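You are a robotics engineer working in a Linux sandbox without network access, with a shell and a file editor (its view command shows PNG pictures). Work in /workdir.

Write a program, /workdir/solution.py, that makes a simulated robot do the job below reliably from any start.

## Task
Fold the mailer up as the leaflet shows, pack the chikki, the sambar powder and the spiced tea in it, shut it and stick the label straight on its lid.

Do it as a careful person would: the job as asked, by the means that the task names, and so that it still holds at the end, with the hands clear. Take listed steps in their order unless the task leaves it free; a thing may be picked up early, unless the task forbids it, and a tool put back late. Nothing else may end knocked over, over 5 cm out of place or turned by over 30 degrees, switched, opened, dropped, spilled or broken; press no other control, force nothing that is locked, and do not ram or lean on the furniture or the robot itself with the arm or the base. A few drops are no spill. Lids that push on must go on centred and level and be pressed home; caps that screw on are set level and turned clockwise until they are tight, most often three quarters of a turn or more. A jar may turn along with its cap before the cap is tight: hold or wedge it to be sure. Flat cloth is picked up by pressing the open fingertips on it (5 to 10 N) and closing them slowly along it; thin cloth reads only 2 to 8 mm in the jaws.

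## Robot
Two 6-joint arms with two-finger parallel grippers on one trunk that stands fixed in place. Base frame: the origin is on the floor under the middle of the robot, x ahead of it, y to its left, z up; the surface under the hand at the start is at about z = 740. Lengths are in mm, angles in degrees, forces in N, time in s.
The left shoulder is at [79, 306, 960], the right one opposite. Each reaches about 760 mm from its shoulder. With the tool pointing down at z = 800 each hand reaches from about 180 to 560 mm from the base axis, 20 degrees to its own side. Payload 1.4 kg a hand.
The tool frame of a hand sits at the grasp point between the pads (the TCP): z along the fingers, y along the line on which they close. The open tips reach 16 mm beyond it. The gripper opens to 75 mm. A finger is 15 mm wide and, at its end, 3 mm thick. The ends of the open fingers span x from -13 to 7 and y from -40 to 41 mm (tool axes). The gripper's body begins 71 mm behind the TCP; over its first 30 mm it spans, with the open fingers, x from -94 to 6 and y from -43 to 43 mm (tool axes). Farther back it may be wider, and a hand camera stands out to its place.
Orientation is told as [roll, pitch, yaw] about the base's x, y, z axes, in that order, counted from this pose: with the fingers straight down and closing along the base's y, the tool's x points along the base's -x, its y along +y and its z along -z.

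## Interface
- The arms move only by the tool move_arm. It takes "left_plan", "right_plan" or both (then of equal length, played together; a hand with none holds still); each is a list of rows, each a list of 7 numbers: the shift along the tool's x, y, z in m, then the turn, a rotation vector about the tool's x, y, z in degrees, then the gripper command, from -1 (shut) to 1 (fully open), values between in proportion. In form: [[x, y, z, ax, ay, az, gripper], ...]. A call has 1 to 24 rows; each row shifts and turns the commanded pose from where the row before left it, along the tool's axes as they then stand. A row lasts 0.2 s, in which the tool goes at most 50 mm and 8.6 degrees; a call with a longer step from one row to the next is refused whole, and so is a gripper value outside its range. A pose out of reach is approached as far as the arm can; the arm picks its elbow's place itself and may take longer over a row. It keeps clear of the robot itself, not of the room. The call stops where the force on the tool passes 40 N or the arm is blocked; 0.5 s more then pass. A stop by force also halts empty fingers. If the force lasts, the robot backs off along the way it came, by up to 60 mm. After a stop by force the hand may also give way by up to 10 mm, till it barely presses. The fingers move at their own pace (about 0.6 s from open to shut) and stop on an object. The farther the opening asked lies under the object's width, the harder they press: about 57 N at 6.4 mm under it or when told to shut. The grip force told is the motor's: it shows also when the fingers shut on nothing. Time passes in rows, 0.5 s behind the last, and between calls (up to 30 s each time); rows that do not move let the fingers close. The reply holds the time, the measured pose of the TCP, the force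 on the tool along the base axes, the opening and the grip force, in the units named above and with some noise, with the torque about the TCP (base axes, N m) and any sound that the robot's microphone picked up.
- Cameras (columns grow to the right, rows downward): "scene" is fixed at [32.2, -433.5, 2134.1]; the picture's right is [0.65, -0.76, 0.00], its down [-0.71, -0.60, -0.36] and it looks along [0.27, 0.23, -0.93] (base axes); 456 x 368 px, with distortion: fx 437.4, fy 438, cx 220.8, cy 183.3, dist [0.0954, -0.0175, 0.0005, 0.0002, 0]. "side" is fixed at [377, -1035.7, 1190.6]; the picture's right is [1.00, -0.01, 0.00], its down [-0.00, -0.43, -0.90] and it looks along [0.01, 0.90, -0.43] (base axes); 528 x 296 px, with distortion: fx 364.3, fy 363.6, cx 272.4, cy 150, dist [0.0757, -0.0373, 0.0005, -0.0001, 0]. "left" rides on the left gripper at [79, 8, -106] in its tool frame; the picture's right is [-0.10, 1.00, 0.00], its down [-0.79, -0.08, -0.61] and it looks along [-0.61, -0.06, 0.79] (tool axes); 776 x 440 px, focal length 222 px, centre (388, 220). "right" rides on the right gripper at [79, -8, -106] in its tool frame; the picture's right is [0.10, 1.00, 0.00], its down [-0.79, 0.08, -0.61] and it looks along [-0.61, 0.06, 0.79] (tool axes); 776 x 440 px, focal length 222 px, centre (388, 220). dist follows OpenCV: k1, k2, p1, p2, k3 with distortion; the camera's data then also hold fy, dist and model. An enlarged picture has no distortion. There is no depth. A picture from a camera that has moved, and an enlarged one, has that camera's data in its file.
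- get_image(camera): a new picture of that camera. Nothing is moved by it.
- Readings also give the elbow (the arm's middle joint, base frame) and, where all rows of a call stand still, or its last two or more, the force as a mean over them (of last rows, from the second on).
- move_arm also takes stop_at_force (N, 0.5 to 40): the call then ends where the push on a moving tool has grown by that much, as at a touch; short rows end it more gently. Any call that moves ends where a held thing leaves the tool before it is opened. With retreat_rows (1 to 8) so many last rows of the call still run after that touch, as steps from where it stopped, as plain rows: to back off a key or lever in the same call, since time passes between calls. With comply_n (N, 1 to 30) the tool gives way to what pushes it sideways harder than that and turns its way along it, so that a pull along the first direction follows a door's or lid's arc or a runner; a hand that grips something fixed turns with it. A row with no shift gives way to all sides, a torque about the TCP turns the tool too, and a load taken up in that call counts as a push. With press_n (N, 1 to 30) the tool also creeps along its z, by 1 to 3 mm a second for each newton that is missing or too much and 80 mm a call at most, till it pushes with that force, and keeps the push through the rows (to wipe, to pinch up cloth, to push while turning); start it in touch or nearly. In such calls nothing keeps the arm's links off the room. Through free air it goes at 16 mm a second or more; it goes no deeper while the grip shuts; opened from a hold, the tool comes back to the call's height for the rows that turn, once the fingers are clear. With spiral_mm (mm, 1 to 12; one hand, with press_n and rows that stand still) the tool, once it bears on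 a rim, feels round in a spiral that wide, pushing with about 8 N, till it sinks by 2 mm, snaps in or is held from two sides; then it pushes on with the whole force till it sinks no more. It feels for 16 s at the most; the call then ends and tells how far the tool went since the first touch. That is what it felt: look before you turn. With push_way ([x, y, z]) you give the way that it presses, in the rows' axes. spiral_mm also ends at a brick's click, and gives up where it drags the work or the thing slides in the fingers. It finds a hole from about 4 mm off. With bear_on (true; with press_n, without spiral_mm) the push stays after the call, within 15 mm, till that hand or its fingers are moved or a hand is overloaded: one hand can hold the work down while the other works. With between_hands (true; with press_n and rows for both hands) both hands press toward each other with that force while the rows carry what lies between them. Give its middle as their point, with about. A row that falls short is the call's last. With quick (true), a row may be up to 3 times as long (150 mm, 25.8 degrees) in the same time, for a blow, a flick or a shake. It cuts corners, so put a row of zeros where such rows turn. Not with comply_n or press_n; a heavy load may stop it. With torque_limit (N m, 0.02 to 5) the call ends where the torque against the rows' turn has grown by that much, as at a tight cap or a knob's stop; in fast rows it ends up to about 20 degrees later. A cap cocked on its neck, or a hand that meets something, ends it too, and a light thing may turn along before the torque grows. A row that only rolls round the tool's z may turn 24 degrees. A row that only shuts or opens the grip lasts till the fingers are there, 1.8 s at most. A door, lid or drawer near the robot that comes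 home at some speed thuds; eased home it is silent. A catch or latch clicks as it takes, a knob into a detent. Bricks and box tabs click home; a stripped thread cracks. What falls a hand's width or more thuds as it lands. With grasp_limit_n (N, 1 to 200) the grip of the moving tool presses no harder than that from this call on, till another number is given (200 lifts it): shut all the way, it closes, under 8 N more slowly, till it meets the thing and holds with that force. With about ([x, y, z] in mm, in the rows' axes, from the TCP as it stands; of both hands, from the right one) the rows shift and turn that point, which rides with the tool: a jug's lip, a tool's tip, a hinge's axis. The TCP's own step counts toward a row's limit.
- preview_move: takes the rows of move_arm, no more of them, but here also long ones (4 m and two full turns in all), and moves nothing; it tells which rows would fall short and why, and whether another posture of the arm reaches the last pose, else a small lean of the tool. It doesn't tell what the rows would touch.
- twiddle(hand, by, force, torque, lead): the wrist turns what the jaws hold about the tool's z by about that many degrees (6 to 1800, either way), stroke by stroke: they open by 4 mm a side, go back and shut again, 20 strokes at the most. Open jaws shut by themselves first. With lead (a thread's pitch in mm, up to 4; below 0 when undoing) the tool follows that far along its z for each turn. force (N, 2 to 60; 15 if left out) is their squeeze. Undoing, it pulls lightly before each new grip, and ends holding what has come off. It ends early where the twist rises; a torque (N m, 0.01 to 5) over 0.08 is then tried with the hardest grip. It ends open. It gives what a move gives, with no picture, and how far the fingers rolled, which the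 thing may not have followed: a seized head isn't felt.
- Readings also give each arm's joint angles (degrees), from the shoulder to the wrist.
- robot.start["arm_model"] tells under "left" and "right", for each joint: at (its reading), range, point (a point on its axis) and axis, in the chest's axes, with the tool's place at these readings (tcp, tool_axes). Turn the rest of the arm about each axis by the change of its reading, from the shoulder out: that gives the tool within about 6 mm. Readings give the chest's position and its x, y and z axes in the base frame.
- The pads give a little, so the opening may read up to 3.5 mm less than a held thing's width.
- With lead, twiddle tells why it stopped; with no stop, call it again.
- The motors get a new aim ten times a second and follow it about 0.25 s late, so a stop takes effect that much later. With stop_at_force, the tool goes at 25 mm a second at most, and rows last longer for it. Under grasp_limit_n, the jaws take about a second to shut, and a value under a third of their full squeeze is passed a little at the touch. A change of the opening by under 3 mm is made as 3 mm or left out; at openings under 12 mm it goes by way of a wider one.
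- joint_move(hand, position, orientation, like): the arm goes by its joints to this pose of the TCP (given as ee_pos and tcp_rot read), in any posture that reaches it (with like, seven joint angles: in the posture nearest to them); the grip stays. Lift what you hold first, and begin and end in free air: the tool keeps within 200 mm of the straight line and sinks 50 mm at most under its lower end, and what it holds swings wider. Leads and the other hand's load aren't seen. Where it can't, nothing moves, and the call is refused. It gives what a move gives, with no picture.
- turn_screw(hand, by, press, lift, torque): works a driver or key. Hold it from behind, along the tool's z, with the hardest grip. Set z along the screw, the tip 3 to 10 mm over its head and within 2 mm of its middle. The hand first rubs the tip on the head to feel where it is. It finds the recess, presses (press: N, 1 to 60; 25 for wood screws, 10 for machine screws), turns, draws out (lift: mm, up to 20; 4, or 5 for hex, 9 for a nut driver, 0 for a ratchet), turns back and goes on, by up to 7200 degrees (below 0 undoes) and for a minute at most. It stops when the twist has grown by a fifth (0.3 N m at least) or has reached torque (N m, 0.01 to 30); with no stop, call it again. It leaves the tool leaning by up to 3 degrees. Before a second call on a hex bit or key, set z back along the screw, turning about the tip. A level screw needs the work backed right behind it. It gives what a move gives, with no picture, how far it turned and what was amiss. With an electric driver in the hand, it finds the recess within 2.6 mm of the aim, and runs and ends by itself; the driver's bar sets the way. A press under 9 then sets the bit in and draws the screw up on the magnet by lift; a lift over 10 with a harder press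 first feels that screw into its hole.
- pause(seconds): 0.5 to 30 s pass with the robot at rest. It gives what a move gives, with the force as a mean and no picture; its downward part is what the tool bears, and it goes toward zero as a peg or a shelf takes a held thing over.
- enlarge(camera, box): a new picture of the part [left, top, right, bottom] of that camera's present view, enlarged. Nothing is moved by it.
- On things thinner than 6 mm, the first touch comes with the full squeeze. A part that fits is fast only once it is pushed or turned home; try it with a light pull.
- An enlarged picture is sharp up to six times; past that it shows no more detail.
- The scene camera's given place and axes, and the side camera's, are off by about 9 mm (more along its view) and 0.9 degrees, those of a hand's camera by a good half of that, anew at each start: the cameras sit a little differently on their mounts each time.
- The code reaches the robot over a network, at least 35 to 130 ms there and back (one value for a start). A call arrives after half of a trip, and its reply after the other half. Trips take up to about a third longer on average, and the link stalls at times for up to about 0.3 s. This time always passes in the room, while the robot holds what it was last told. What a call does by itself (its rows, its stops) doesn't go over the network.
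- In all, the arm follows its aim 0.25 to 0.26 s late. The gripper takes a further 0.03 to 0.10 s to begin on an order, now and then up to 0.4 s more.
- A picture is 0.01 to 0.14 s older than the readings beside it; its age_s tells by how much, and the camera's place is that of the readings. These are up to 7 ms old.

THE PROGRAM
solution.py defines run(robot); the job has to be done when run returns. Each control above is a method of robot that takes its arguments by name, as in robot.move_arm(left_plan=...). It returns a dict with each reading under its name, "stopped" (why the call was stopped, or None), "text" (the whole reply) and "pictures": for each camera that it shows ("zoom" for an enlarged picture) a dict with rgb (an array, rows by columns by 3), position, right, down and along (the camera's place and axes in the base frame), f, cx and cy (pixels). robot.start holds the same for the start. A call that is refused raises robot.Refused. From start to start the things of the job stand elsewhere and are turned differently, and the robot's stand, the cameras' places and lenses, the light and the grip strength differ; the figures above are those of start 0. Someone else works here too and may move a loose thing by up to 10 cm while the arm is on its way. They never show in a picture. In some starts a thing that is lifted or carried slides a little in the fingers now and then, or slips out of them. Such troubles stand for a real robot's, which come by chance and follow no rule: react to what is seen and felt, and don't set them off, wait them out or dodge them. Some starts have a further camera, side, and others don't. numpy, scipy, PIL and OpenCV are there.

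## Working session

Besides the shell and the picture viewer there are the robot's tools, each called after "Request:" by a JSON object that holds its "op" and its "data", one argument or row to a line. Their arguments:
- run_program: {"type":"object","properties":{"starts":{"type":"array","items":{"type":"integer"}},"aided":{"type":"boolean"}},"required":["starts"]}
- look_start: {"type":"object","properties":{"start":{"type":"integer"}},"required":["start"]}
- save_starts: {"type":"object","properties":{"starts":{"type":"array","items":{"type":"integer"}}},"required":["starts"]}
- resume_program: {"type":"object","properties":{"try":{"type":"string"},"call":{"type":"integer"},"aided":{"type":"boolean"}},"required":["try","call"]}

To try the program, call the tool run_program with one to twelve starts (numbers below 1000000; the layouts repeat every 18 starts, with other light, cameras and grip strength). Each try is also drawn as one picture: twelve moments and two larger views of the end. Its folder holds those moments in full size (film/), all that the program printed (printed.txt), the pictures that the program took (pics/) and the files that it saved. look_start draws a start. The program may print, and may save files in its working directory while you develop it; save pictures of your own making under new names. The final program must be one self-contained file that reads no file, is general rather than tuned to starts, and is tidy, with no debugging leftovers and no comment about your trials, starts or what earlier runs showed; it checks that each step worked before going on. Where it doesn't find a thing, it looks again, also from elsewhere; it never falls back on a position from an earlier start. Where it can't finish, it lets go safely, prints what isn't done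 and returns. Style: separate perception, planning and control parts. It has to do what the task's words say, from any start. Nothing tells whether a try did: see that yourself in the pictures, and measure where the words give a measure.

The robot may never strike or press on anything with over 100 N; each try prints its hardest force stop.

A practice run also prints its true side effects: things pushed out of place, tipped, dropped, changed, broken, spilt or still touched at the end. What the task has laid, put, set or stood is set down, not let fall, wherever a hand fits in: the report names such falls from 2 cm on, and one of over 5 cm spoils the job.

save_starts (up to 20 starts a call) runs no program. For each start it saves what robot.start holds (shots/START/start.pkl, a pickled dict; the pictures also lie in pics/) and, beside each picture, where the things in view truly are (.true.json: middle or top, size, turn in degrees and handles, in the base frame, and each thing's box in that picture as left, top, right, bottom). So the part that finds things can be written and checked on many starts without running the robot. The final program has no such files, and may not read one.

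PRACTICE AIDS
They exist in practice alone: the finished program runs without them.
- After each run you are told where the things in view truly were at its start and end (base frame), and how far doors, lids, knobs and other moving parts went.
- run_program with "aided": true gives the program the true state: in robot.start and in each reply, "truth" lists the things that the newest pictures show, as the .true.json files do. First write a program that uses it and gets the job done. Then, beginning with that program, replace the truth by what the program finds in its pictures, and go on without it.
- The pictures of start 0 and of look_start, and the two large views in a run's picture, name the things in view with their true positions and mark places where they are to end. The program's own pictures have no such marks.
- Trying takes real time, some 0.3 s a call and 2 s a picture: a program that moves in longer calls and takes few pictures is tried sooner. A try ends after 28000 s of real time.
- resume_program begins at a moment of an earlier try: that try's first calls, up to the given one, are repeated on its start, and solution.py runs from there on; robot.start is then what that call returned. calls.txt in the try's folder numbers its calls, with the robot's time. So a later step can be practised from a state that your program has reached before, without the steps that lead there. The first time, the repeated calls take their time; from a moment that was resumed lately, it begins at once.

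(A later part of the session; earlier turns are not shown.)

```bash
cd /workdir; cat dev/ops.py
```

```text
def moved(shift=6,turn=1.5,**k): B.loosen(shift,turn)
def expect(d):
    for k,(v,s) in d.items(): B.expect(k,v,s)
    fix()
class Track:
    def __init__(s,h): s.h,s.off=h,np.zeros(3)
    def __call__(s,*aims,tag=None,gain=0.8,**k):
        h=s.h; why=go(h,*[a.moved(s.off) for a in aims],**k)
        e=apply(inverse(M)@h.tcp,aims[-1].on)-aims[-1].place; s.off=(s.off-gain*e).clip(-30,30); s.e=e
        if tag is not None: P('#%d'%RB.n,tag,h.name[0],'err',e,'rot',turn_of((inverse(M)@h.tcp)[:3,:3]@aims[-1].rotation.T),'off',s.off,'F',h.force@M[:3,:3],'g%.1f'%h.gap,tr())
        return why
def shove(goal,N=3):
    G=inverse(M)@goal; A={};C={}
    for h in m.hands:
        s=-h.sign; e=1 if apply(G,(s*155,0,0))[1]<0 else -1
        C[h]=Aim((s*156,e*64,0),stance(90+90*h.sign,s*5),0,(0,0,16)); A[h]=C[h].moved((s*12,e*12,0))
        swing(h,A[h].moved((0,0,50)))
    both(*[[A[h].moved((0,0,8)),A[h].moved((0,0,0)),A[h].but(push=(0,0,-N))] for h in m.hands],step=10)
    n=int(np.linalg.norm(G[:3,3])/10+abs(turn_of(G[:3,:3])[2])/4)+1
    ways=[]
    for h in m.hands:
        w=[A[h]]+[C[h].into(blend(np.eye(4),G,i/n)) for i in range(n+1)]
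        d=[unit(b.place-a.place) for a,b in zip(w,w[1:])]; d.append(d[-1])
        ways.append([a.but(push=vec(0,0,-N)+0.5*N*e) for a,e in zip(w,d)])
    both(*ways)
    both(*[[w[-1].but(push=(0,0,0)).moved((0,0,3)),w[-1].but(push=(0,0,0)).moved((0,0,70))] for w in ways])
    B.assume([0,1,3],[*goal[:2,3],heading(goal[:,0])],[10,10,3]); fix(); look(L,'shoved')
def clamp(h,name,along,width,inset,flip,press=19,top=40,lim=14,hold=2,lat=6):
    p=PANELS[name]; parent=np.eye(4); span=width-inset
    R0=rot(p.axis*-3)@tool((0,0,-1),-p.out*flip); A0=p.crease+p.axis*along+p.out*inset+EZ*1.5
    def aim(th,g,cmd,force,dz=0,on=1,lat=0):
        a=Aim(A0,rot(p.axis*th)@R0,cmd,(0,flip*g/2,16)); o=vec(0,flip*g/2*on,16)
        return a.but(on=o,place=apply(a.tcp,o),push=-EZ*force-p.out*lat).moved((0,0,dz))
    g=min(span+7,75); tip=lambda s:apply(inverse(M)@h.tcp,(0,s*flip*h.gap/2,16)); gf=lambda:'g%.1f/%.0f'%(h.gap,m.reply[h.name+'_grip_force'])
    swing(h,aim(0,g,g,0,30)); look(h,'clamp',quiet=True); T=Track(h); T(aim(0,g,g,0,10),gain=0.7); T.off[2]=0
    T(aim(0,g,g,0,0),aim(0,g,g,6,0,0),aim(0,g,g,press,0,0.55),step=4,gain=0)
    c=span-14; o=['A%.1f,z%.1f'%((tip(1)-p.crease)@p.out,tip(1)[2])]
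    m.play({h:[aim(0,span,c,press,0,0.6).moved(T.off).into(M)]*6},grasp_limit_n=lim)
    o+=[gf(),'B%.1f,z%.1f'%((tip(-1)-p.crease)@p.out-width,tip(-1)[2])]; sp=h.gap
    why=go(h,aim(0,sp,c,press,0,0.8,lat=lat),*[aim(t,sp,c,press,lat=lat) for t in np.linspace(0,top,int(top/3)+2)[1:]],ok=True); o+=[gf(),tr()]
    wait(hold); r=0.5*(top-10)+9; gg=min(h.gap+10,75)
    go(h,aim(r,sp,c,press,lat=lat/2),aim(r,sp,gg,press*.7),aim(r,sp,gg,6),aim(r,sp,gg,0,8),aim(0,sp,gg,0,60),step=20,turn=6,ok=True,grasp_limit_n=200)
    P(short(name),h.name[0],*o); moved(); r=0.42*(top-7); expect({name:(r*0.7,7)})
    if name=='back': expect({'base':(r*0.7,8)})
    m.resync(h); look(h,'clamped')
def hold(h,x,y,N=17,lean=40,gap=75):
    s=-h.sign; a=Aim((x,y,3),stance(90-90*s,s*lean),gap,(7,0,16))
    swing(h,a.moved((0,0,30))); go(h,a.moved((0,0,10))); go(h,a.moved((0,0,0)),a.but(push=(0,0,-N)),step=4)
def unhold(h,up=40):
    a=here(h).but(push=(0,0,0)); go(h,a.moved((0,0,2)),a.moved(EZ*2-a.rotation[:,2]*up))
def crease_len(name): return {'front':190,'back':190,'lid':174,'flap':165}.get(name) or {'front ear':58,'back ear':58,'wing':106,'outer':120,'top':113,'inner':112}[name[0]]
def moment(th,L): return np.sign(th)*2.2*L*np.radians(min(abs(th),0.343*abs(th)+7))
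def pad_aim(name,along,width,Rt,flip,gaps,ang=None):
    """pad of finger on side -flip pushes the edge, then its tip the face"""
    p=PANELS[name]; parent=placed(p.parent,ang or ANG); Rp=parent[:3,:3].T@Rt; k=2.2*crease_len(name)*np.pi/180
    def at_(th,over,H=0,load=1,out=0,dz=0):
        gap=gaps(th) if callable(gaps) else gaps
        Bn=p.bend(th); d=Bn[:3,:3]@p.out; n=Bn[:3,2]; edge=apply(Bn,p.crease+p.axis*along+p.out*width-EZ*1.5)
        z=Rp[:,2]; z2=unit(z-p.axis*(z@p.axis))
        if z2@n<0: tip=edge+z*over/(z@z2); rad=width
        else: tip=edge-d*over; rad=width-over
        f=n*load*k*(0.343*th+7)/rad-d*H
        return Aim(tip+p.out*out+EZ*dz,Rp,gap,(5,-flip*gap/2,16),f).into(parent)
    return at_
def face(name,spot,way,flip,gap,ang,off=0):
    """fingertips at spot (flat blank), pointing along heading `way` in the panel's plane"""
    Rt=tool((cosd(way),sind(way),0),EZ*flip)
    return Aim((*spot,1.5+off),Rt,gap,(0,0,16)).into(placed(name,ang))
def wing_aim(s,spot):
    nm=('wing',s)
    def a(back,lid,fold,lam,gap=0,load=1,axial=4,out=0,off=0):
        ang={'back':back,'lid':lid,nm:fold}; way=90+s*(90+lam)
        r=face(nm,(s*spot[0]-out*cosd(way),spot[1]-out*sind(way)),way,s,gap,ang,off)
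        Bk=placed('back',ang)[:3,:3]; V=(moment(back,190)-moment(lid,174))/62.7+0.4
        return r.but(push=load*(V*Bk[:,2]-axial*Bk[:,1]))
    return a
def deep_hold(h,x,N=16,lean=22):
    s=-h.sign; Rt=stance(90-90*s,s*lean)
    def a(y,z,g,n=0): return Aim((x+s*z*sind(lean)/cosd(lean),y,3+z),Rt,g,(7,0,16),(0,0,-n))
    swing(h,a(-45,115,75)); go(h,a(-45,40,75),step=30); go(h,a(-50,8,75),a(-52,0,75,3),step=8)
    go(h,a(-57,0,30,3),a(-59,0,0,3),a(-59,0,0,3),a(-59,0,0,3),a(-59,0,0,N),step=15,tag='deep'); moved(); expect({'base':(0,1)}); return a
def deep_off(h):
    x=here(h).but(push=(0,0,0)); go(h,x,x.but(gap=25).moved((0,0,1)),x.but(gap=25).moved((0,0,3)),x.but(gap=25).moved(-x.rotation[:,2]*90),ok=True)
def push_front(top=146):
    hold(L,-20,85,17,40)
    Rt=stance(0,30,10); flip=1 if Rt[1,1]>0 else -1
    a=pad_aim('front',-15,62.3,Rt,flip,lambda t:np.interp(t,(45,100),(75,25))); th=ANG['front']; ov=62*sind(th)
    swing(R,a(th,ov,0,0,14,40)); moved(3,1); look(R,'front'); T=Track(R)
    T(a(th,ov,0,0,12,10)); T(a(th,ov,0,0,12,0),a(th,ov,0,0,12,0).but(push=(0,0,-2)),step=5,gain=0)
    T(a(th,ov,3,0,0,0).but(push=(0,3,-2)),a(th,ov,5,0.3),step=4,tag='edge',gain=0)
    H=lambda t:np.interp(t,(10,30,60,90),(6,4,1,0)); O=lambda t:np.interp(t,(50,90),(ov,18))
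    ts=[th,30,50,70,90,108,124,136,top,top]
    for t0,t1 in zip(ts,ts[1:]):
        T(*[a(t,O(t),H(t)) for t in np.linspace(t0,t1,5)[1:]],tag=t1,gain=0.6)
    expect({'front':(top,5),('front ear',1):(-25,10),('front ear',-1):(-25,10)}); look(R,'over'); wait(5); show(R)
    go(R,*[a(t,18,0,(t-90)/(top-90)).moved(T.off*(t-90)/(top-90)) for t in np.linspace(top,90,5)],a(80,18,0,0),a(80,18,0,0,0,50))
    expect({'front':(87,5),('front ear',1):(-12,8),('front ear',-1):(-12,8)}); unhold(L); look(R,'front done')
def raise_back(h,top=148):
    s=-h.sign; nm=('wing',s); a=wing_aim(s,(105,170)); o=other(h); fold=35
    def ready(lam):
        b,l,w=ANG['back'],ANG['lid'],ANG[nm]; Lid=placed('lid',ANG)
        return b,l,a(b,l,fold,lam,32,0).moved(-Lid[:3,2]*(fold-w)/5.5),Lid[:3,:3]@vec(s*cosd(lam),sind(lam),0)*55
    b,l,x,out=ready(10); swing(h,x.moved(out+EZ*10),keep=True); B.loosen(0,0,[0,1,4,3]+[1]*13); look(h,'wing'); b,l,x,out=ready(10); T=Track(h)
    T(x.moved(out*0.8)); T(x,tag='in'); T(*[a(b,l,fold,10,0,0)]*3,tag='shut',gain=0); st=dict(bias=0,now=(b,l,fold))
    def to(p,lam,load=1,gain=0.7,n=5):
        T(*[a(*q,lam,0,load) for q in np.linspace(st['now'],p,n)[1:]],gain=0); st['now']=p
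        x=a(*p,lam); got=inverse(M)@h.tcp; dphi=turn_of(got[:3,:3]@x.rotation.T)[0]; Bk=placed('back',{'back':p[0]}); Ld=placed('lid',{'back':p[0],'lid':p[1]})
        felt=p[0]+np.degrees((T.e-Ld[:3,2]*np.radians(dphi)*48)@Bk[:3,2]/62.7); phi=p[0]+p[1]+dphi
        expect({'back':(felt+st['bias'],8),'lid':(phi-felt-st['bias'],10),nm:(p[2],5),'base':(1,3),'front':(ANG['front'],3)}); moved(1.5,0.7)
        i,j=B.index('back'),B.index('lid'); B.observe(lambda:vec(B.values[i]+B.values[j]),vec(phi),3.0,[i,j])
        if look(o,str(np.round(p)),quiet=True)>0.45: st['bias']=ANG['back']-felt
        miss=p[0]-ANG['back']; T.off=T.off+gain*Bk[:3,2]*np.radians(miss)*62.7
        P('#%d'%RB.n,np.round(p),'felt %.0f phi %.0f seen %.0f %.0f'%(felt,phi,ANG['back'],ANG['lid']),'e',T.e,'off',T.off,'F',h.force@M[:3,:3],tr()); return miss
    for p in ((50,-8),(80,-15),(100,-20),(112,-25)): to((*p,fold),10)
    wait(2); T.off*=0.3; to((66,-13,fold),10,0.2,0); T.off*=0
    b,l=ANG['back']-2,ANG['lid']; T(*[a(b,l,fold,10,14,0)]*2,*[a(b,l,fold,t,14,0) for t in (15,20,26,32,32)],gain=0,tag='regrip'); T(*[a(b,l,fold,32,0,0)]*3,gain=0,tag='shut'); st['now']=(b,l,fold)
    for p in ((100,-32),(122,-44),(138,-51),(top,-55)): miss=to((*p,30),32)
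    for i in range(3):
        if abs(miss)<2: break
        miss=to((top,-55,30),32,n=4)
    zoom('side',(0,30,60),90); wait(5); off=T.off; end=(88,-29,5)
    go(h,*[a(*p[:3],32,0,p[3]).moved(off*p[3]) for p in np.linspace((top,-55,30,1),(*end,0),8)[1:]],tag='return')
    go(h,a(*end,32,30,0),a(*end,32,30,0),a(*end,32,30,0,out=50),tag='off',ok=True)
    moved(3,1); expect({'back':(end[0],6),'lid':(end[1],8),nm:(10,8)}); look(h,'passed')
def touching(a,n):
    """the same aim, with the closed fingertips' foremost point along n at the place"""
    d=n@a.rotation; b=hand_balls(a.gap)[:8]; w=np.exp(b@d/1.5); c=w@b/w.sum()
    return a.but(on=c+d*((b@d).max()+1.8-c@d))
def poke(name,spot,ang,force=0,off=0,side=1):
    """fingertips on a panel's outer (side 1) or inner face, pushing along its normal"""
    Fr=placed(name,{**ANG,**ang}); n=Fr[:3,2]*side
    return Aim(apply(Fr,(*spot,1.5-1.5*side))-n*off,FINGERS_DOWN,0,(0,0,14),n*force),n
def plan_pokes(h,pokes,tag='',rots=STANCES):
    """pokes: (name, spot, angles, force, off)"""
    made=[poke(*p) for p in pokes]
    aims=plan(h,[(a.moved(-n*4),rots,p[2],[p[0]],12) for (a,n),p in zip(made,pokes)],tag=tag)
    return [touching(a.but(rotation=b.rotation),n) for (a,n),b in zip(made,aims)]
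def ear_grip(name,psi,flip,ang,gap=0,r=39,z=34,out=0):
    p=PANELS[name]; s,e=p.out[0],np.sign(p.crease[1]); d=vec(-s*sind(psi),-e*cosd(psi),0)
    return Aim(vec(p.crease[0]+s*r,e*(59+z),1.5)-d*out,tool(d,EZ*flip),gap,(0,0,16)).into(placed(name,{**ANG,**ang}))
def best_of(h,options,tag='',arm=True):
    """options: {key: [(aim, angles, touched, working)]}"""
    keys=list(options); least=np.full(len(keys),9.0)
    for i,(a,an,t,w) in enumerate(options[keys[0]]):
        T=np.array([options[k][i][0].into(M).tcp for k in keys]); q,mar=h.errors.reading_for(T)
        e=np.min([mar/14,*room(h,{**ANG,**an},t,arm).eases(arm_balls(h.errors,q,a.gap),w).values()],0); least=np.minimum(least,e)
    k=keys[least.argmax()]; P('best',tag,h.name[0],k,'%.2f'%least.max(),*[score(h,a,{**ANG,**an},t,w,arm) for a,an,t,w in options[k]]); return k
def ear(h,name,top=146):
    w=PANELS[name].parent; w0=min(ANG[w],84); th=ANG[name]; tilt=8*(w=='back'); ts=np.linspace(th+12,top,7); rest=0.657*(top-10.6)
    def opts(psi,flip):
        first={name:th+12,w:ANG[w]+tilt*0}
        return [(ear_grip(name,psi,flip,first,20,out=o),{},[name],100) for o in (35,0)]+[(ear_grip(name,psi,flip,{name:t,w:w0},3),{name:t,w:w0},[name],100) for t in ts[1:]]
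    psi,flip=best_of(h,{(psi,flip):opts(psi,flip) for psi in range(-10,61,5) for flip in SIDES},short(name),False)
    s=-h.sign; steady(other(h),[(-s*140,y) for y in (-40,0,40)],[x[0] for x in opts(psi,flip)[::2]+opts(psi,flip)[-1:]])
    def start(out,gap=20):
        a=ear_grip(name,psi,flip,{name:ANG[name]+12},gap,out=out); b=ear_grip(name,psi,flip,{},gap,out=out); return a.moved(ear_grip(name,psi,flip,{}).place-ear_grip(name,psi,flip,{name:ANG[name]+12}).place)
    swing(h,start(50),keep=True); look(h,'ear',quiet=True); T=Track(h); T(start(35)); T(start(0),tag='at',step=20,gain=0.5)
    g=lambda t,gap=0,out=0:ear_grip(name,psi,flip,{name:t,w:w0},gap,out=out)
    T(*[start(0,0)]*3,gain=0,tag='shut')
    for a,b in ((ts[0],ts[2]),(ts[2],ts[4]),(ts[4],ts[6])): T(*[g(t) for t in np.linspace(a,b,9)[1:]],gain=0,tag=round(b),turn=7); P('   tq',m.reply[h.name+'_ft_torque'])
    lag=-turn_of((inverse(M)@h.tcp)[:3,:3]@g(top).rotation.T)@placed(w,{w:w0})[:3,:3]@PANELS[name].axis
    T(*[g(top+lag)]*6,gain=0,tag='lag %.1f'%lag); wait(4); show(h); P('   tq',m.reply[h.name+'_ft_torque'])
    T(*[g(t) for t in np.linspace(top,rest,9)[1:]],gain=0,turn=7,tag='back'); P('   tq',m.reply[h.name+'_ft_torque'])
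    go(h,g(rest,20),g(rest,20),g(rest,20),g(rest,20,50),ok=True); expect({name:(rest,8)}); moved(2,1); look(h,'ear done')
def steady(h,spots,sweep,N=17,angles=({},)):
    """press the blank down with hand h, clear of the other hand's aims"""
    o=other(h); swept=np.array([balls(o,a) for a in sweep]); touched=['table','base',('outer',1),('outer',-1)]
    if h.aim.push.any():
        if arm_gap(h.balls(),swept)>18 and min(abs(here(h).place[0]-x) for x,y in spots)<20: return
        unhold(h)
    best=None; rots=M[:3,:3]@STANCES[STANCES[:,2,2]<-0.6]
    for x,y in spots:
        a=Aim((x,y,7),FINGERS_DOWN,0,(0,0,14)).into(M); e=9
        for i,an in enumerate(angles):
            q,ee=rate_stances(h.errors,a,rots,Room(M,{**ANG,**an},BLOCKS,swept if i==0 else None,touched),12); e=np.minimum(e,ee)
        v=np.minimum(e,1.5)-0.5*(1+rots[:,2,2])-0.1*(q[:,5]/100)**2
        if best is None or v.max()>best[0]: best=v.max(),(x,y),M[:3,:3].T@rots[v.argmax()]
    a=touching(Aim((*best[1],3),best[2],0),-EZ); P('steady',h.name[0],'%.2f'%best[0],best[1],desc(a.rotation))
    swing(h,a.moved(-a.rotation[:,2]*35)); go(h,a.moved((0,0,8))); go(h,a.moved((0,0,0)),a.but(push=(0,0,-N)),step=4)
def strip(s,outer,rel,first=0): return {('outer',s):outer,('top',s):(rel-first)/2,('inner',s):(rel+first)/2}
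def side_tool(s,lean,pitch,yaw=0): return rot(EZ*yaw)@rot(EY*s*lean)@rot(EX*pitch)@stance(-90)
def raise_side(h,s):
    nm=('inner',s); names=[nm,('outer',s),('top',s),'table']; y=-s   # finger on tool side y*flip is the outer one
    def grip(ang,pitch,gap=0,out=0,y0=0):
        al=sum(ang.values()); Rt=side_tool(s,90-al,pitch)
        return Aim(apply(placed(nm,ang),(s*(217+out),y0,1.5)),Rt,gap,(0,0,16))
    def scoop(pitch,x,z=1,gap=30,lean=52):
        Rt=side_tool(s,lean,pitch); k=np.sign(Rt[0,1]*s); return Aim((s*x,0,z),Rt,gap,(0,k*(gap/2+3),16))
    way=[strip(s,12,28,14),strip(s,30,24,14),strip(s,60,20,14),strip(s,90,18,14)]
    def opts(pitch): return [(scoop(pitch,245,4),{},names,30),(scoop(pitch,220,4),{},names,30)]+[(grip(a,pitch,3),a,names,30) for a in way]
    pitch=best_of(h,{p:opts(p) for p in range(-20,25,5)},'raise',False)
    steady(other(h),[(-s*x,yy) for x in (10,40) for yy in (-15,15)],[o[0] for o in opts(pitch)[2:]]+[roll_aim(s,a,l,10) for a,l in ((150,25),(270,0))],angles=[{},strip(s,90,90)])
    swing(h,scoop(pitch,255,40),keep=True); look(h,'scoop'); T=Track(h); T(scoop(pitch,245,10)); T(scoop(pitch,242,2),tag='down',gain=0.6)
    T(scoop(pitch,228,1),scoop(pitch,218,2).but(push=(-s*1,0,0)),step=6,gain=0,tag='under')
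    a=grip(way[0],pitch); T(*[scoop(pitch,218,2).toward(a,t) for t in (.25,.5,.75,1,1,1)],gain=0,tag='shut')
    for a,b in zip(way,way[1:]):
        T(*[grip({k:a[k]+(b[k]-a[k])*t for k in a},pitch) for t in (.25,.5,.75,1)],gain=0.5,tag=b['outer',s],step=20)
    wait(3); show(h); end=strip(s,52,16,14)
    T(*[grip({k:b[k]+(end[k]-b[k])*t for k in a},pitch) for t in (.25,.5,.75,1)],gain=0,step=20)
    go(h,*[grip(end,pitch,25)]*3,grip(end,pitch,25,45),ok=True); expect({k:(v,7) for k,v in end.items()}); moved(2,1); look(h,'raised')
def roll_aim(s,alpha,lean,pitch,outer=90,d=42,gap=None,y0=-8,off=0):
    """the inner finger's tip on the inner wall at absolute angle alpha, the outer finger at the outer wall"""
    ang=strip(s,outer,alpha-outer); Fr=placed(('inner',s),ang); tip=apply(Fr,(s*(168.1+d),y0,-off)); Rt=side_tool(s,lean,pitch); k=-np.sign(Rt[0,1]*s)
    if gap is None:
        top=apply(placed(('outer',s),ang),(s*161.2,y0,0)); across=-k*Rt[:,1]
        gap=np.clip(max((top-tip)@across,(s*99.7-tip[0])/across[0])+np.interp(alpha,(170,200),(10,0)),0,70)
    back=np.interp(alpha,(150,210),(3.5,0))
    return Aim(tip,Rt,gap,(0,k*(gap/2+back),16))
def roll_side(h,s):
    nm=('inner',s); names=[nm,('outer',s),('top',s)]; o0=ANG['outer',s]; a0=sum(ANG[k] for k in names)
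    path=[(a0,38,o0,60),(110,35,72,60),(135,32,84,60),(160,27,90,60),(180,22,90,None),(200,14,90,None),(220,6,90,None),(240,0,90,None),(255,0,90,None),(270,0,90,None)]
    def opts(pitch): return [(roll_aim(s,a,l,pitch,o,gap=g),strip(s,o,a-o),names+[('front ear',s),('back ear',s)]*(a>200),80) for a,l,o,g in path]
    pitch=best_of(h,{p:opts(p) for p in range(-10,25,5)},'roll')
    first=lambda off:roll_aim(s,sum(ANG[k] for k in names),38,pitch,ANG['outer',s],gap=60,off=off)
    swing(h,first(25),keep=True); look(h,'roll'); T=Track(h); T(first(12),tag='near')
    for a,l,o,g in path[1:]:
        x=roll_aim(s,a,l,pitch,o,gap=g); ang=strip(s,o,a-o); n=placed(nm,ang)[:3,2]
        x=x.but(push=n*moment((a-o)/2,112)/42*np.interp(a,(180,240),(1,0))-EX*s*np.interp(a,(135,180,220),(0,1.5,0)))
        T(x,gain=0.5 if a<200 else 0,tag=a,step=10); P('  ',[l for l in m.reply['text'].split('\n') if 'click' in l or 'ound' in l])
        if a in(180,240): zoom('side',(s*60,0,40),50)
    T(*[x.but(gap=0,place=apply(x.tcp,(0,0,16)),on=(0,0,16))]*4,gain=0,tag='pinch'); P(m.reply['text'][-400:]); zoom('side',(s*60,0,40),50); wait(2)
    x=here(h); go(h,*[x.but(gap=30)]*4,tag='open'); go(h,x.but(gap=30).moved(-x.rotation[:,2]*75),tag='up'); expect({k:(90,4) for k in names}); moved(2,1); look(h,'rolled')
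```

```bash
cd /workdir; cat parts/20_kinematics.py parts/25_shapes.py parts/40_room.py
```

```text
# ============================================================================
# The arms' kinematics
# ============================================================================

class Linkage:
    """Closed-form kinematics of one arm, with its measures from the robot's arm model.

    The six angles are: swing, shoulder, elbow, wrist pitch, wrist yaw, roll.
    """

    LIMITS = np.array([[-140, 140], [-88, 118], [2, 175], [-88, 88], [-88, 88], [-118, 118]], float)

    def __init__(self, model, chest):
        used = [i for i, (low, high) in enumerate(model["range"]) if high > low]
        point, axis = np.array(model["point"])[used] + chest, np.array(model["axis"])[used]
        tcp, (tool_x, _, tool_z) = np.array(model["tcp"]) + chest, np.array(model["tool_axes"])
        self.foot = vec(point[0, 0], point[0, 1], point[1, 2])
        self.offset = np.linalg.norm(point[1, :2] - point[0, :2])
        self.upper = np.linalg.norm(point[2] - point[1])
        self.fore = np.linalg.norm(point[3] - point[2])
        bend = np.arccos(unit(point[2] - point[1]) @ unit(point[3] - point[2]))
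        self.crank = model["at"][used[2]] - np.degrees(bend)
        wrist = point[4] - axis[4] * ((point[4] - point[3]) @ axis[4])
        self.wrist = np.linalg.norm(wrist - point[3])
        self.tool = vec((tcp - wrist) @ tool_x, 0, (tcp - wrist) @ tool_z)

    def chain(self, q):
        """For one posture or many: the TCP's pose, and a point and the axis of each joint."""
        swing, shoulder_angle, elbow_angle, pitch, yaw, roll = q.T[..., None]
        out, side = EX * cosd(swing) + EY * sind(swing), EY * cosd(swing) - EX * sind(swing)
        fore, pitch = shoulder_angle + elbow_angle - self.crank, shoulder_angle + elbow_angle + pitch - 90
        ahead, above = out * cosd(pitch) - EZ * sind(pitch), out * sind(pitch) + EZ * cosd(pitch)
        shoulder = self.foot + self.offset * out
        elbow = shoulder + self.upper * (out * sind(shoulder_angle) + EZ * cosd(shoulder_angle))
        knuckle = elbow + self.fore * (out * sind(fore) + EZ * cosd(fore))
        wrist = knuckle + self.wrist * ahead
        z, across = ahead * cosd(yaw) + side * sind(yaw), side * cosd(yaw) - ahead * sind(yaw)
        axes = np.stack([across * sind(roll) - above * cosd(roll), across * cosd(roll) + above * sind(roll), z], -1)
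        points = np.stack([self.foot + 0 * out, shoulder, elbow, knuckle, wrist, wrist], -2)
        return pose(wrist + axes @ self.tool, axes), points, np.stack([EZ + 0 * out, side, side, side, above, z], -2)

    def forward(self, q):
        return self.chain(q)[0]

    def solve(self, tcp):
        """For one pose or many: the joint angles, and how far the arm is from being stretched out."""
        x, y, z, place = (tcp[..., :3, column] for column in range(4))
        reach = (place - tcp[..., :3, :3] @ self.tool - self.foot).T
        swing = heading(reach)
        out = np.multiply.outer(cosd(swing), EX) + np.multiply.outer(sind(swing), EY)
        pitch = heading((dot(z, out), -z[..., 2]))
        above = (out.T * sind(pitch)).T + np.multiply.outer(cosd(pitch), EZ)
        u = np.hypot(reach[0], reach[1]) - self.offset - self.wrist * cosd(pitch)
        v = reach[2] + self.wrist * sind(pitch)
        cosine = (u * u + v * v - self.upper ** 2 - self.fore ** 2) / (2 * self.upper * self.fore)
        bend = np.degrees(np.arccos(np.clip(cosine, -1, 1)))
        shoulder = heading((v, u)) - heading((self.upper + self.fore * cosd(bend), self.fore * sind(bend)))
        elbow = bend + self.crank
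        yaw = np.degrees(np.arcsin(np.clip(z[..., 1] * cosd(swing) - z[..., 0] * sind(swing), -1, 1)))
        roll = heading((-dot(x, above), dot(y, above)))
        q = np.stack([swing, shoulder, elbow, pitch + 90 - shoulder - elbow, yaw, roll], -1)
        return q, self.upper + self.fore - np.hypot(u, v)


class Errors:
    """How an arm and its camera truly differ from their readings."""

    # joint zeros, the foot's pose, sag per metre of lever, the camera's pose on the hand, the last posture's own part
    SPREAD = np.r_[1, 1, 1, 2.5, 2.5, 3, [4] * 3, [0.7] * 3, [1.5] * 4, [6] * 3, [0.6] * 3, [0.25] * 3, [0.6] * 3]
    LOCAL = slice(22, 28)

    def __init__(self, linkage, mount):
        self.linkage, self.mount, self.values = linkage, mount, np.zeros(len(self.SPREAD))
        self.posture = np.zeros(6)

    def likeness(self, q):
        """How much of what was seen at the last posture holds at this one."""
        return np.exp(-((q - self.posture) ** 2).sum(-1) / (2 * 45 ** 2))

    def joint_error(self, q):
        tcp, points, axes = self.linkage.chain(q)
        lever = (tcp[..., :3, :] @ vec(-40, 0, -110, 1))[..., None, :] - points
        torque = (lever[..., 0] * axes[..., 1] - lever[..., 1] * axes[..., 0]) / 1000
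        local = np.multiply.outer(self.likeness(q), self.values[self.LOCAL])
        return self.values[:6] + np.r_[0, self.values[12:16], 0] * torque + local

    def foot_error(self):
        return pose(self.values[6:9]) @ turned(self.linkage.foot, self.values[9:12])

    def true_tcp(self, q):
        return self.foot_error() @ self.linkage.forward(q + self.joint_error(q))

    def true_mount(self):
        return pose(self.mount[:3, 3] + self.values[16:19], rot(self.values[19:22]) @ self.mount[:3, :3])

    def reading_for(self, tcp):
        """The joint readings at which the TCP truly has this pose, and their distance from a limit."""
        q, slack = self.linkage.solve(inverse(self.foot_error()) @ tcp)
        q = q - self.joint_error(q)
        limits = self.linkage.LIMITS
        return q, np.minimum(slack / 2 + 1, np.minimum(q - limits[:, 0], limits[:, 1] - q).min(-1))


def read_pose(position, angles):
    """Pose of a position and [roll, pitch, yaw] as the robot tells them."""
    return pose(position, rot(EZ * angles[2]) @ rot(EY * angles[1]) @ rot(EX * angles[0]) @ FINGERS_DOWN)


def told_angles(tcp):
    r = tcp[:3, :3] @ FINGERS_DOWN
    return [heading((r[2, 2], r[2, 1])), heading((np.hypot(r[0, 0], r[1, 0]), -r[2, 0])), heading(r[:, 0])]


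# ============================================================================
# The room that a hand takes up, as balls in its tool frame
# ============================================================================

def make_hand_balls():
    """Rows of x, y, z, radius and the side (0 for the body) that a ball moves to as the jaws open."""
    balls = []
    for back in (2, 6, 11, 17, 24, 32, 41, 51, 62):
        radius = np.interp(back, (0, 20, 40, 55, 68), (3, 9, 15, 20, 25)) / 2
        heel = np.interp(back, (0, 20, 40, 55, 68), (-8, -23, -45, -68, -95))
        for x in np.linspace(7 - radius, heel + radius, 2 + int((7 - heel) / (2.2 * radius + 3))):
            balls += [(x, s * radius, 16 - back, radius, s) for s in SIDES]
    balls += [(x, y, -73, 13, 0) for x in (-7, -32, -57, -82) for y in (-37, -12, 12, 37)]
    balls += [(-44, 0, z, 33, 0) for z in (-105, -135, -165, -195)]
    balls += [(x, 0, z, 11, 0) for x, z in ((0, -125), (20, -128), (40, -131), (62, -131))]
    return np.array(balls + [(88, 0, -118, 22, 0)], float)


HAND_BALLS = make_hand_balls()
RADII = np.r_[HAND_BALLS[:, 3], 33, 33, 33, 42, 38, 36, 36, 36, 38, 45]
STOUT = RADII > 4


def hand_balls(gap):
    return HAND_BALLS[:, :3] + np.outer(HAND_BALLS[:, 4], EY) * gap / 2


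def arm_balls(errors, q, gap):
    """For one posture or many: the centres of balls (of RADII) that cover a hand, its wrist and its forearm."""
    tcp, points, axes = errors.linkage.chain(q + errors.joint_error(q))
    elbow, knuckle, wrist, above = points[..., 2, :], points[..., 3, :], points[..., 4, :], axes[..., 4, :]
    links = [wrist + above * 35, wrist + above * 65, (wrist + knuckle) / 2 + above * 45]
    links += [knuckle + (elbow - knuckle) * part for part in (0, 0.15, 0.3, 0.45, 0.6, 0.8, 1)]
    hand = hand_balls(gap) @ np.swapaxes(tcp[..., :3, :3], -1, -2) + tcp[..., None, :3, 3]
    return apply(errors.foot_error(), np.concatenate([hand, np.stack(links, -2)], -2))


def arm_distance(points, balls):
    """How far points lie from an arm in one posture or several; the slim ends of its fingers are left out."""
    centres, flat = balls[..., STOUT, :].reshape(-1, 3), points.reshape(-1, 3)
    least = np.full(len(flat), np.inf, np.float32)
    x, y, z = np.float32(flat.T)
    for (a, b, c), radius in zip(np.float32(centres), itertools.cycle(np.float32(RADII[STOUT]))):
        np.minimum(least, np.sqrt((x - a) ** 2 + (y - b) ** 2 + (z - c) ** 2) - radius, out=least)
    return least.reshape(points.shape[:-1])


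def arm_gap(a, b):
    return (arm_distance(a, b) - RADII).min()

# ============================================================================
# Planning: free room and routes through it
# ============================================================================

def outline_maps():
    """For each panel, how far each point of the flat blank's plane lies outside it."""
    coarse = BLANK.map[2::4, 2::4]
    return np.array([cv2.distanceTransform(np.pad(np.uint8(coarse != index), 60, constant_values=1), cv2.DIST_L2, 5)
                     for index in range(len(NAMES))])


OUTLINE_MAPS = outline_maps()


class Block:
    """An upright box that stands on the table."""

    def __init__(self, frame, size):
        """frame: at the middle of its foot."""
        self.frame, self.size = frame, np.array(size, float)

    def distance(self, points):
        local = apply(inverse(self.frame), points) - EZ * self.size[2] / 2
        beyond = np.abs(local) - self.size / 2
        return np.linalg.norm(np.maximum(beyond, 0), axis=-1) + np.minimum(beyond.max(-1), 0)


ROBOT_BODY = [Block(pose((0, 0, 0)), (290, 800, 870)), Block(pose((0, 0, 0)), (90, 90, 2000))]


class Room:
    """What an arm must keep clear of."""

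    def __init__(self, frame, angles, blocks=(), other_arm=None, touched=()):
        self.table, self.blocks, self.other_arm = frame[2, 3], list(blocks), other_arm
        self.frames, self.touched = frame @ all_placed(angles), touched

    def distances(self, points):
        """For each obstacle, how far the points lie from it."""
        found = {"table": points[..., 2] - self.table}
        for name, frame, outside in zip(NAMES, self.frames, OUTLINE_MAPS):
            flat = apply(inverse(frame), points)
            cell = (flat[..., :2] - BLANK.CORNER + 60).clip(0, vec(*outside.shape[::-1]) - 1).astype(int)
            found[name] = np.hypot(outside[cell[..., 1], cell[..., 0]], flat[..., 2] - CARD / 2) - CARD / 2
        found["robot"] = np.minimum(*(block.distance(points) for block in ROBOT_BODY)) - 10
        found["robot"][..., -4:] = 1000
        for index, block in enumerate(self.blocks):
            found["thing", index] = block.distance(points)
        if self.other_arm is not None:
            found["other arm"] = arm_distance(points, self.other_arm) - 5
        return found

    def gap(self, balls):
        return min((distance - RADII).min() for name, distance in self.distances(balls).items()
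                   if name not in self.touched)

    def eases(self, balls, working):
        """For each obstacle, the room left as a share of what is wanted, which grows away from the fingertips.

        So many mm of the fingers' ends may meet what is to be touched.
        """
        back = np.r_[16 - HAND_BALLS[:, 2], np.full(len(RADII) - len(HAND_BALLS), 200)]
        wanted = 6 + np.minimum(0.2 * back, 16)
        return {name: ((distance - RADII + 3) / wanted)[..., back > (working if name in self.touched else 0)].min(-1)
                for name, distance in self.distances(balls).items()}


def make_stances(tilts):
    """Rotations of the tool, spread evenly over these tilts from straight down."""
    return np.array([rot(vec(cosd(way), sind(way), 0) * tilt) @ rot(EZ * roll) @ FINGERS_DOWN for tilt in tilts
                     for way in np.linspace(0, 360, 1 + int(27 * sind(tilt)), endpoint=False)
                     for roll in range(0, 360, 15)])


STANCES = make_stances((0, 12, 24, 36, 48, 60))


def rate_stances(errors, aim, rotations, room, working):
    """The postures for an aim with each of these rotations, and their ease: 1 is ample, under 0.25 may brush."""
    q, margin = errors.reading_for(pose(aim.place - rotations @ aim.on, rotations))
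    ease, near = margin / 14, margin > 2
    if near.any():
        ease[near] = np.min([ease[near], *room.eases(arm_balls(errors, q[near], aim.gap), working).values()], 0)
    return q, ease - 5 * ~near


def choose_stances(errors, steps):
    """For steps of (aim, rotations, room, working): the aims turned so that the arm has most room and turns least."""
    layers, total, last = [], None, None
    for aim, rotations, room, working in steps:
        q, ease = rate_stances(errors, aim, rotations, room, working)
        index = np.arange(len(q))
        cost = 30 * np.maximum(1 - ease, 0) ** 2 + 0.5 * (1 + rotations[index, 2, 2]) + 0.3 * (q[:, 5] / 100) ** 2
        kept = np.argsort(cost)[:400]
        index, q, ease, cost, before = index[kept], q[kept], ease[kept], cost[kept], None
        if total is not None:
            turns = (((q[:, None] - last) / 30) ** 2).sum(-1)
            ways = total + turns + turns ** 2
            before, cost = ways.argmin(1), cost + ways.min(1)
        total, last = cost, q
        layers.append((aim, rotations[index], ease, before))
    aims, least, best = [], np.inf, total.argmin()
    for aim, rotations, ease, before in layers[::-1]:
        aims.insert(0, aim.but(rotation=rotations[best]))
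        least, best = min(least, ease[best]), before is not None and before[best]
    return aims, least


def joint_way(postures, step):
    """The way through some postures, without the first, cut into steps."""
    way = []
    for a, b in zip(postures, postures[1:]):
        count = 1 + int((np.abs(b - a) * (1.5, 1.5, 1.5, 1, 1, 0.7)).max() / step)
        way += [a + (b - a) * (i + 1) / count for i in range(count)]
    return way


def route(room, errors, start, goal, gap, wanted=22):
    """Postures that lead from one to another with room to spare, or with the most that was found; and that room."""
    def tightest(postures, floor):
        least = wanted
        way = joint_way(postures, 3.5)
        for index in np.argsort((np.arange(len(way)) * 0.618) % 1):
            balls = arm_balls(errors, way[index], gap)
            allowed = min(max(np.linalg.norm(balls - end, axis=1).mean(), 0) * 0.25 + spare
                          for end, spare in zip(ends, spares))
            least = min(least, room.gap(balls) + max(wanted - allowed, 0))
            if least <= floor:
                break
        return least

    def raised(q, back, up):
        tcp = errors.true_tcp(q)
        posture, margin = errors.reading_for(shifted(tcp, EZ * up - tcp[:3, 2] * back))
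        return posture if margin > 0 else q

    ends = [arm_balls(errors, q, gap) for q in (start, goal)]
    spares = [room.gap(end) - 1 for end in ends]
    chance, limits = np.random.default_rng(0), errors.linkage.LIMITS
    ways = [[]] + [[raised(start, a, b), raised(goal, a, b)] for a, b in
                   ((40, 0), (0, 40), (50, 50), (100, 0), (0, 110), (80, 110), (0, 200))]
    for _ in range(150):
        first, last = (raised(q, chance.uniform(0, 110), chance.uniform(0, 120)) for q in (start, goal))
        middle = (first + last) / 2 + chance.normal(size=6) * (20, 15, 15, 25, 25, 25)
        ways.append([first, middle.clip(limits[:, 0] + 5, limits[:, 1] - 5), last])
    best, most = [], -np.inf
    for way in ways:
        least = tightest([start] + way + [goal], most)
        if least > most:
            best, most = way, least
        if most >= wanted - 3:
            break
    return best + [goal], most
```

```bash
cd /workdir; cat parts/50_control.py parts/30_camera.py
```

```text
# ============================================================================
# Control
# ============================================================================

class Aim:
    """Where a point of the hand is to be, how the tool is turned, how far it is open and how it pushes there."""

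    def __init__(self, place, rotation, gap=0.0, on=(0, 0, 16), push=(0, 0, 0)):
        self.on, self.gap, self.push = np.array(on, float), float(gap), np.array(push, float)
        self.place, self.rotation = np.array(place, float), rotation

    @property
    def tcp(self):
        return pose(self.place - self.rotation @ self.on, self.rotation)

    def but(self, **changes):
        return Aim(**{**vars(self), **changes})

    def moved(self, shift):
        return self.but(place=self.place + shift)

    def into(self, frame):
        """This aim, given in a frame, in the frame's parent."""
        turn = frame[:3, :3]
        return self.but(place=apply(frame, self.place), rotation=turn @ self.rotation, push=turn @ self.push)

    def toward(self, goal, part):
        start = apply(self.tcp, goal.on)
        return Aim(start + (goal.place - start) * part,
                   self.rotation @ rot(turn_of(self.rotation.T @ goal.rotation) * part),
                   self.gap + (goal.gap - self.gap) * part, goal.on, self.push + (goal.push - self.push) * part)


def spaced(start, aims, step, turn):
    """The way through some aims, cut into rows of at most this step and turn."""
    rows = []
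    for goal in aims:
        change = difference(start.tcp, goal.tcp)
        count = max(np.linalg.norm(change[:3]) / step, np.linalg.norm(change[3:]) / turn,
                    np.linalg.norm(goal.push - start.push) / 2.5, abs(goal.gap - start.gap) / max(step, 8), 0.1)
        count = int(np.ceil(count))
        rows += [start.toward(goal, (i + 1) / count) for i in range(count)]
        start = goal
    return rows


class Hand:
    """One arm: what it reads, what it was told, and where its fingers truly are."""

    FRICTION = vec(0.15, 0.4, 0.35, 0.2, 0.22, 0.15)  # how far each joint trails its command
    STIFFNESS = vec(80, 80, 80, 11, 11, 11) * 1000 * np.pi / 180  # N mm a degree

    def __init__(self, name, start):
        self.name, self.sign = name, 1 if name == "left" else -1
        self.linkage = Linkage(start["arm_model"][name], np.array(start["chest position"]))
        self.read(start)
        self.errors = Errors(self.linkage, inverse(self.reading) @ camera_pose(start["pictures"][name]))
        self.restart(self.gap)

    def read(self, reply):
        self.reading = read_pose(reply[self.name + "_ee_pos"], reply[self.name + "_tcp_rot"])
        self.q = self.linkage.solve(self.reading)[0]
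        self.force = np.array(reply[self.name + "_wrist_force"])
        self.gap = reply[self.name + "_finger_gap"]

    def restart(self, gap):
        """Takes the measured pose as the commanded one."""
        tcp = self.tcp
        self.aim = Aim(tcp[:3, 3], tcp[:3, :3], gap, (0, 0, 0))
        self.command, self.aim_q, self.lead, self.behind = self.reading, self.q, np.zeros(6), False

    def rebase(self):
        """Puts the aim where the standing command truly leads, after the errors have been estimated anew."""
        tcp = self.errors.true_tcp(self.aim_q)
        self.aim = self.aim.but(place=apply(tcp, self.aim.on), rotation=tcp[:3, :3])

    @property
    def tcp(self):
        return self.errors.true_tcp(self.q)

    def camera(self):
        return self.tcp @ self.errors.true_mount()

    def balls(self):
        return arm_balls(self.errors, self.q, self.gap)

    def margin(self, aim):
        return self.errors.reading_for(aim.tcp)[1]

    def row(self, aim):
        """The row that reaches an aim: each joint leads by its friction and by its share of the push."""
        q, _ = self.errors.reading_for(aim.tcp)
        self.lead = np.clip(self.lead + 3 * (q - self.aim_q), -self.FRICTION, self.FRICTION)
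        _, points, axes = self.linkage.chain(q)
        strain = np.cross(axes, aim.place - points) @ aim.push / self.STIFFNESS
        limits = self.linkage.LIMITS
        command = self.linkage.forward(np.clip(q + self.lead + strain, limits[:, 0] + 0.7, limits[:, 1] - 0.7))
        step = difference(self.command, command)
        excess = max(np.linalg.norm(step[:3]) / 49, np.linalg.norm(step[3:]) / 8.4, 1)
        step, self.behind = step / excess, excess > 1
        self.command, self.aim, self.aim_q = self.command @ nudge(step), aim, q
        return [*(step[:3] / 1000).tolist(), *step[3:].tolist(), float(np.clip(aim.gap / 37.5 - 1, -1, 1))]


class Motion:
    """Moves the hands along ways given as aims in the base frame."""

    def __init__(self, robot):
        self.robot = robot
        self.left, self.right = Hand("left", robot.start), Hand("right", robot.start)
        self.hands = (self.left, self.right)

    def take(self, reply):
        for hand in self.hands:
            hand.read(reply)
        self.reply = reply
        return reply

    def play(self, ways, **options):
        """Plays rows for one hand or both; tells why it stopped, if it did."""
        length = max(len(way) for way in ways.values())
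        for first in range(0, length, 24):
            plans = {}
            for hand, way in ways.items():
                rows = (way + [way[-1]] * length)[first:min(length, first + 24)]
                plans[hand.name + "_plan"] = [hand.row(aim) for aim in rows]
            reply = self.take(self.robot.move_arm(**plans, **options))
            if reply["stopped"] or "now the measured one" in reply["text"]:
                for hand in ways:
                    hand.restart(hand.aim.gap)
                return reply["stopped"] or "a pose was out of reach"
        if any(hand.behind for hand in ways):
            return self.play({hand: [hand.aim] * 3 for hand in ways}, **options)
        return None

    def go(self, hand, aims, step=35, turn=6, **options):
        return self.play({hand: spaced(hand.aim, aims, step, turn)}, **options)

    def travel(self, hand, postures, aim):
        """Goes through these postures by the joints, so that the wrist never meets its stops, and ends at an aim."""
        frames = [hand.errors.true_tcp(q) for q in joint_way([hand.aim_q] + postures, 10)[:-1]]
        return self.go(hand, [Aim(frame[:3, 3], frame[:3, :3], aim.gap, (0, 0, 0)) for frame in frames] + [aim], 45, 8)

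    def resync(self, hand):
        """Makes the commanded pose known exactly; the hand must be in free air."""
        self.take(self.robot.joint_move(hand=hand.name, position=hand.command[:3, 3].tolist(),
                                        orientation=[float(a) for a in told_angles(hand.command)]))



# ============================================================================
# Perception: pictures
# ============================================================================

TINT_OVER_TABLE = vec(0.22, 0.19)  # log(R/G) and log(G/B) of the card, less those of the table


def camera_pose(picture):
    axes = np.stack([picture["right"], picture["down"], picture["along"]], 1)
    u, _, vt = np.linalg.svd(axes)
    return pose(picture["position"], u @ vt)


def tint(colours):
    logs = np.log(np.asarray(colours, np.float32) + 4)
    return logs[..., :2] - logs[..., 1:]


class View:
    """One picture; points are given in its camera's frame."""

    def __init__(self, picture):
        self.rgb = cv2.GaussianBlur(picture["rgb"].astype(np.float32), (0, 0), 0.6)
        self.f, self.centre = picture["f"], vec(picture["cx"], picture["cy"]) - 0.5
        self.size = vec(*self.rgb.shape[1::-1])
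        self.robot_depth = np.full(self.rgb.shape[:2], 1e4, np.float32)
        self.card = vec(150, 128, 98)

    def project(self, points):
        return points[..., :2] / np.maximum(points[..., 2:], 1) * self.f + self.centre

    def rays(self, pixels):
        return np.concatenate([(pixels - self.centre) / self.f, np.ones_like(pixels[..., :1])], -1)

    def at(self, pixels, image=None, how=cv2.INTER_LINEAR):
        image = self.rgb if image is None else image
        grid = pixels.reshape(max(len(pixels), 1), -1, 2).astype(np.float32)
        found = cv2.remap(image, grid, None, how, borderMode=cv2.BORDER_REPLICATE) if pixels.size else np.zeros(0)
        return found.reshape(pixels.shape[:-1] + image.shape[2:])

    def hide(self, centres, radii):
        """Marks what these balls of the robot cover."""
        for index in np.argsort(-centres[:, 2]):
            centre, radius = centres[index], radii[index] + 2
            if centre[2] > radius:
                pixel = self.project(centre)
                width = radius * self.f / centre[2]
                axes = int(width * np.linalg.norm(centre) / centre[2] + 2), int(width + 2)
                if np.abs(pixel).max() < 5000:
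                    cv2.ellipse(self.robot_depth, (int(pixel[0]), int(pixel[1])), axes, heading(centre), 0, 360,
                                float(centre[2] - radius), -1)

    def shows(self, points, border=4):
        pixels = self.project(points)
        inside = (pixels > border).all(-1) & (pixels < self.size - 1 - border).all(-1) & (points[..., 2] > 25)
        return inside & (self.at(pixels, self.robot_depth, cv2.INTER_NEAREST) > points[..., 2])

    def cardness(self, colours):
        """From 0 to 1: how much colours look like the card, lit or shaded."""
        off, way = tint(colours) - tint(self.card), unit(TINT_OVER_TABLE)
        along, across = off @ way, off @ vec(-way[1], way[0])
        return (step(along, -0.2, -0.09) * step(along, 0.6, 0.4) * step(np.abs(across), 0.26, 0.13)
                * step(colours.sum(-1) / self.card.sum(), 0.1, 0.25))

    def learn_card(self, colours):
        """Takes the card's colour from samples that are mostly of card."""
        for _ in range(2):
            chosen = colours[self.cardness(colours) > 0.3]
            if len(chosen) > 20:
                bright = chosen.sum(1) >= np.percentile(chosen.sum(1), 40)
                self.card = np.median(chosen[bright], 0).astype(float)

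    def edges(self, pixels, normals, reach, bare, count=4):
        """Offsets and strengths of the places along each normal where card ends; bare: no card lies beyond."""
        offsets = np.arange(-2 * int(reach) - 6, 2 * int(reach) + 7) / 2
        line = pixels[:, None] + normals[:, None] * offsets[:, None]
        beside = (normals[:, ::-1] * (1.4, -1.4))[:, None]
        colours = (self.at(line - beside) + self.at(line) + self.at(line + beside)) / 3
        relative = colours / self.card
        shade, hue = relative.mean(-1), 1.5 * (relative[..., 0] - relative[..., 2])
        fall, change = shade[:, 3:-7] - shade[:, 7:-3], hue[:, 3:-7] - hue[:, 7:-3]
        size = np.hypot(fall, np.maximum(change, 0))
        before, middle, after = size[:, :-2], size[:, 1:-1], size[:, 2:]
        within, beyond = colours[:, 1:-11], colours[:, 11:-1]
        strength = ((middle > before) & (middle >= after)) * self.cardness(within)
        strength *= step(middle / (shade[:, 1:-11] + 0.3), 0.06, 0.22)
        unchanged = self.cardness(beyond) * step(fall[:, 1:-1] / (shade[:, 1:-11] + 0.3), 0.25, 0.05)
        strength *= 1 - unchanged * np.where(bare, 0.85, 0.3)[:, None]
        place = offsets[6:-6] + 0.25 * (after - before) / np.maximum(2 * middle - before - after, 1e-6).clip(
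            np.abs(after - before))
        best = np.argsort(-strength * (1 - 0.5 * np.abs(offsets[6:-6]) / reach), 1)[:, :count]
        return np.take_along_axis(place, best, 1), np.take_along_axis(strength, best, 1)
```

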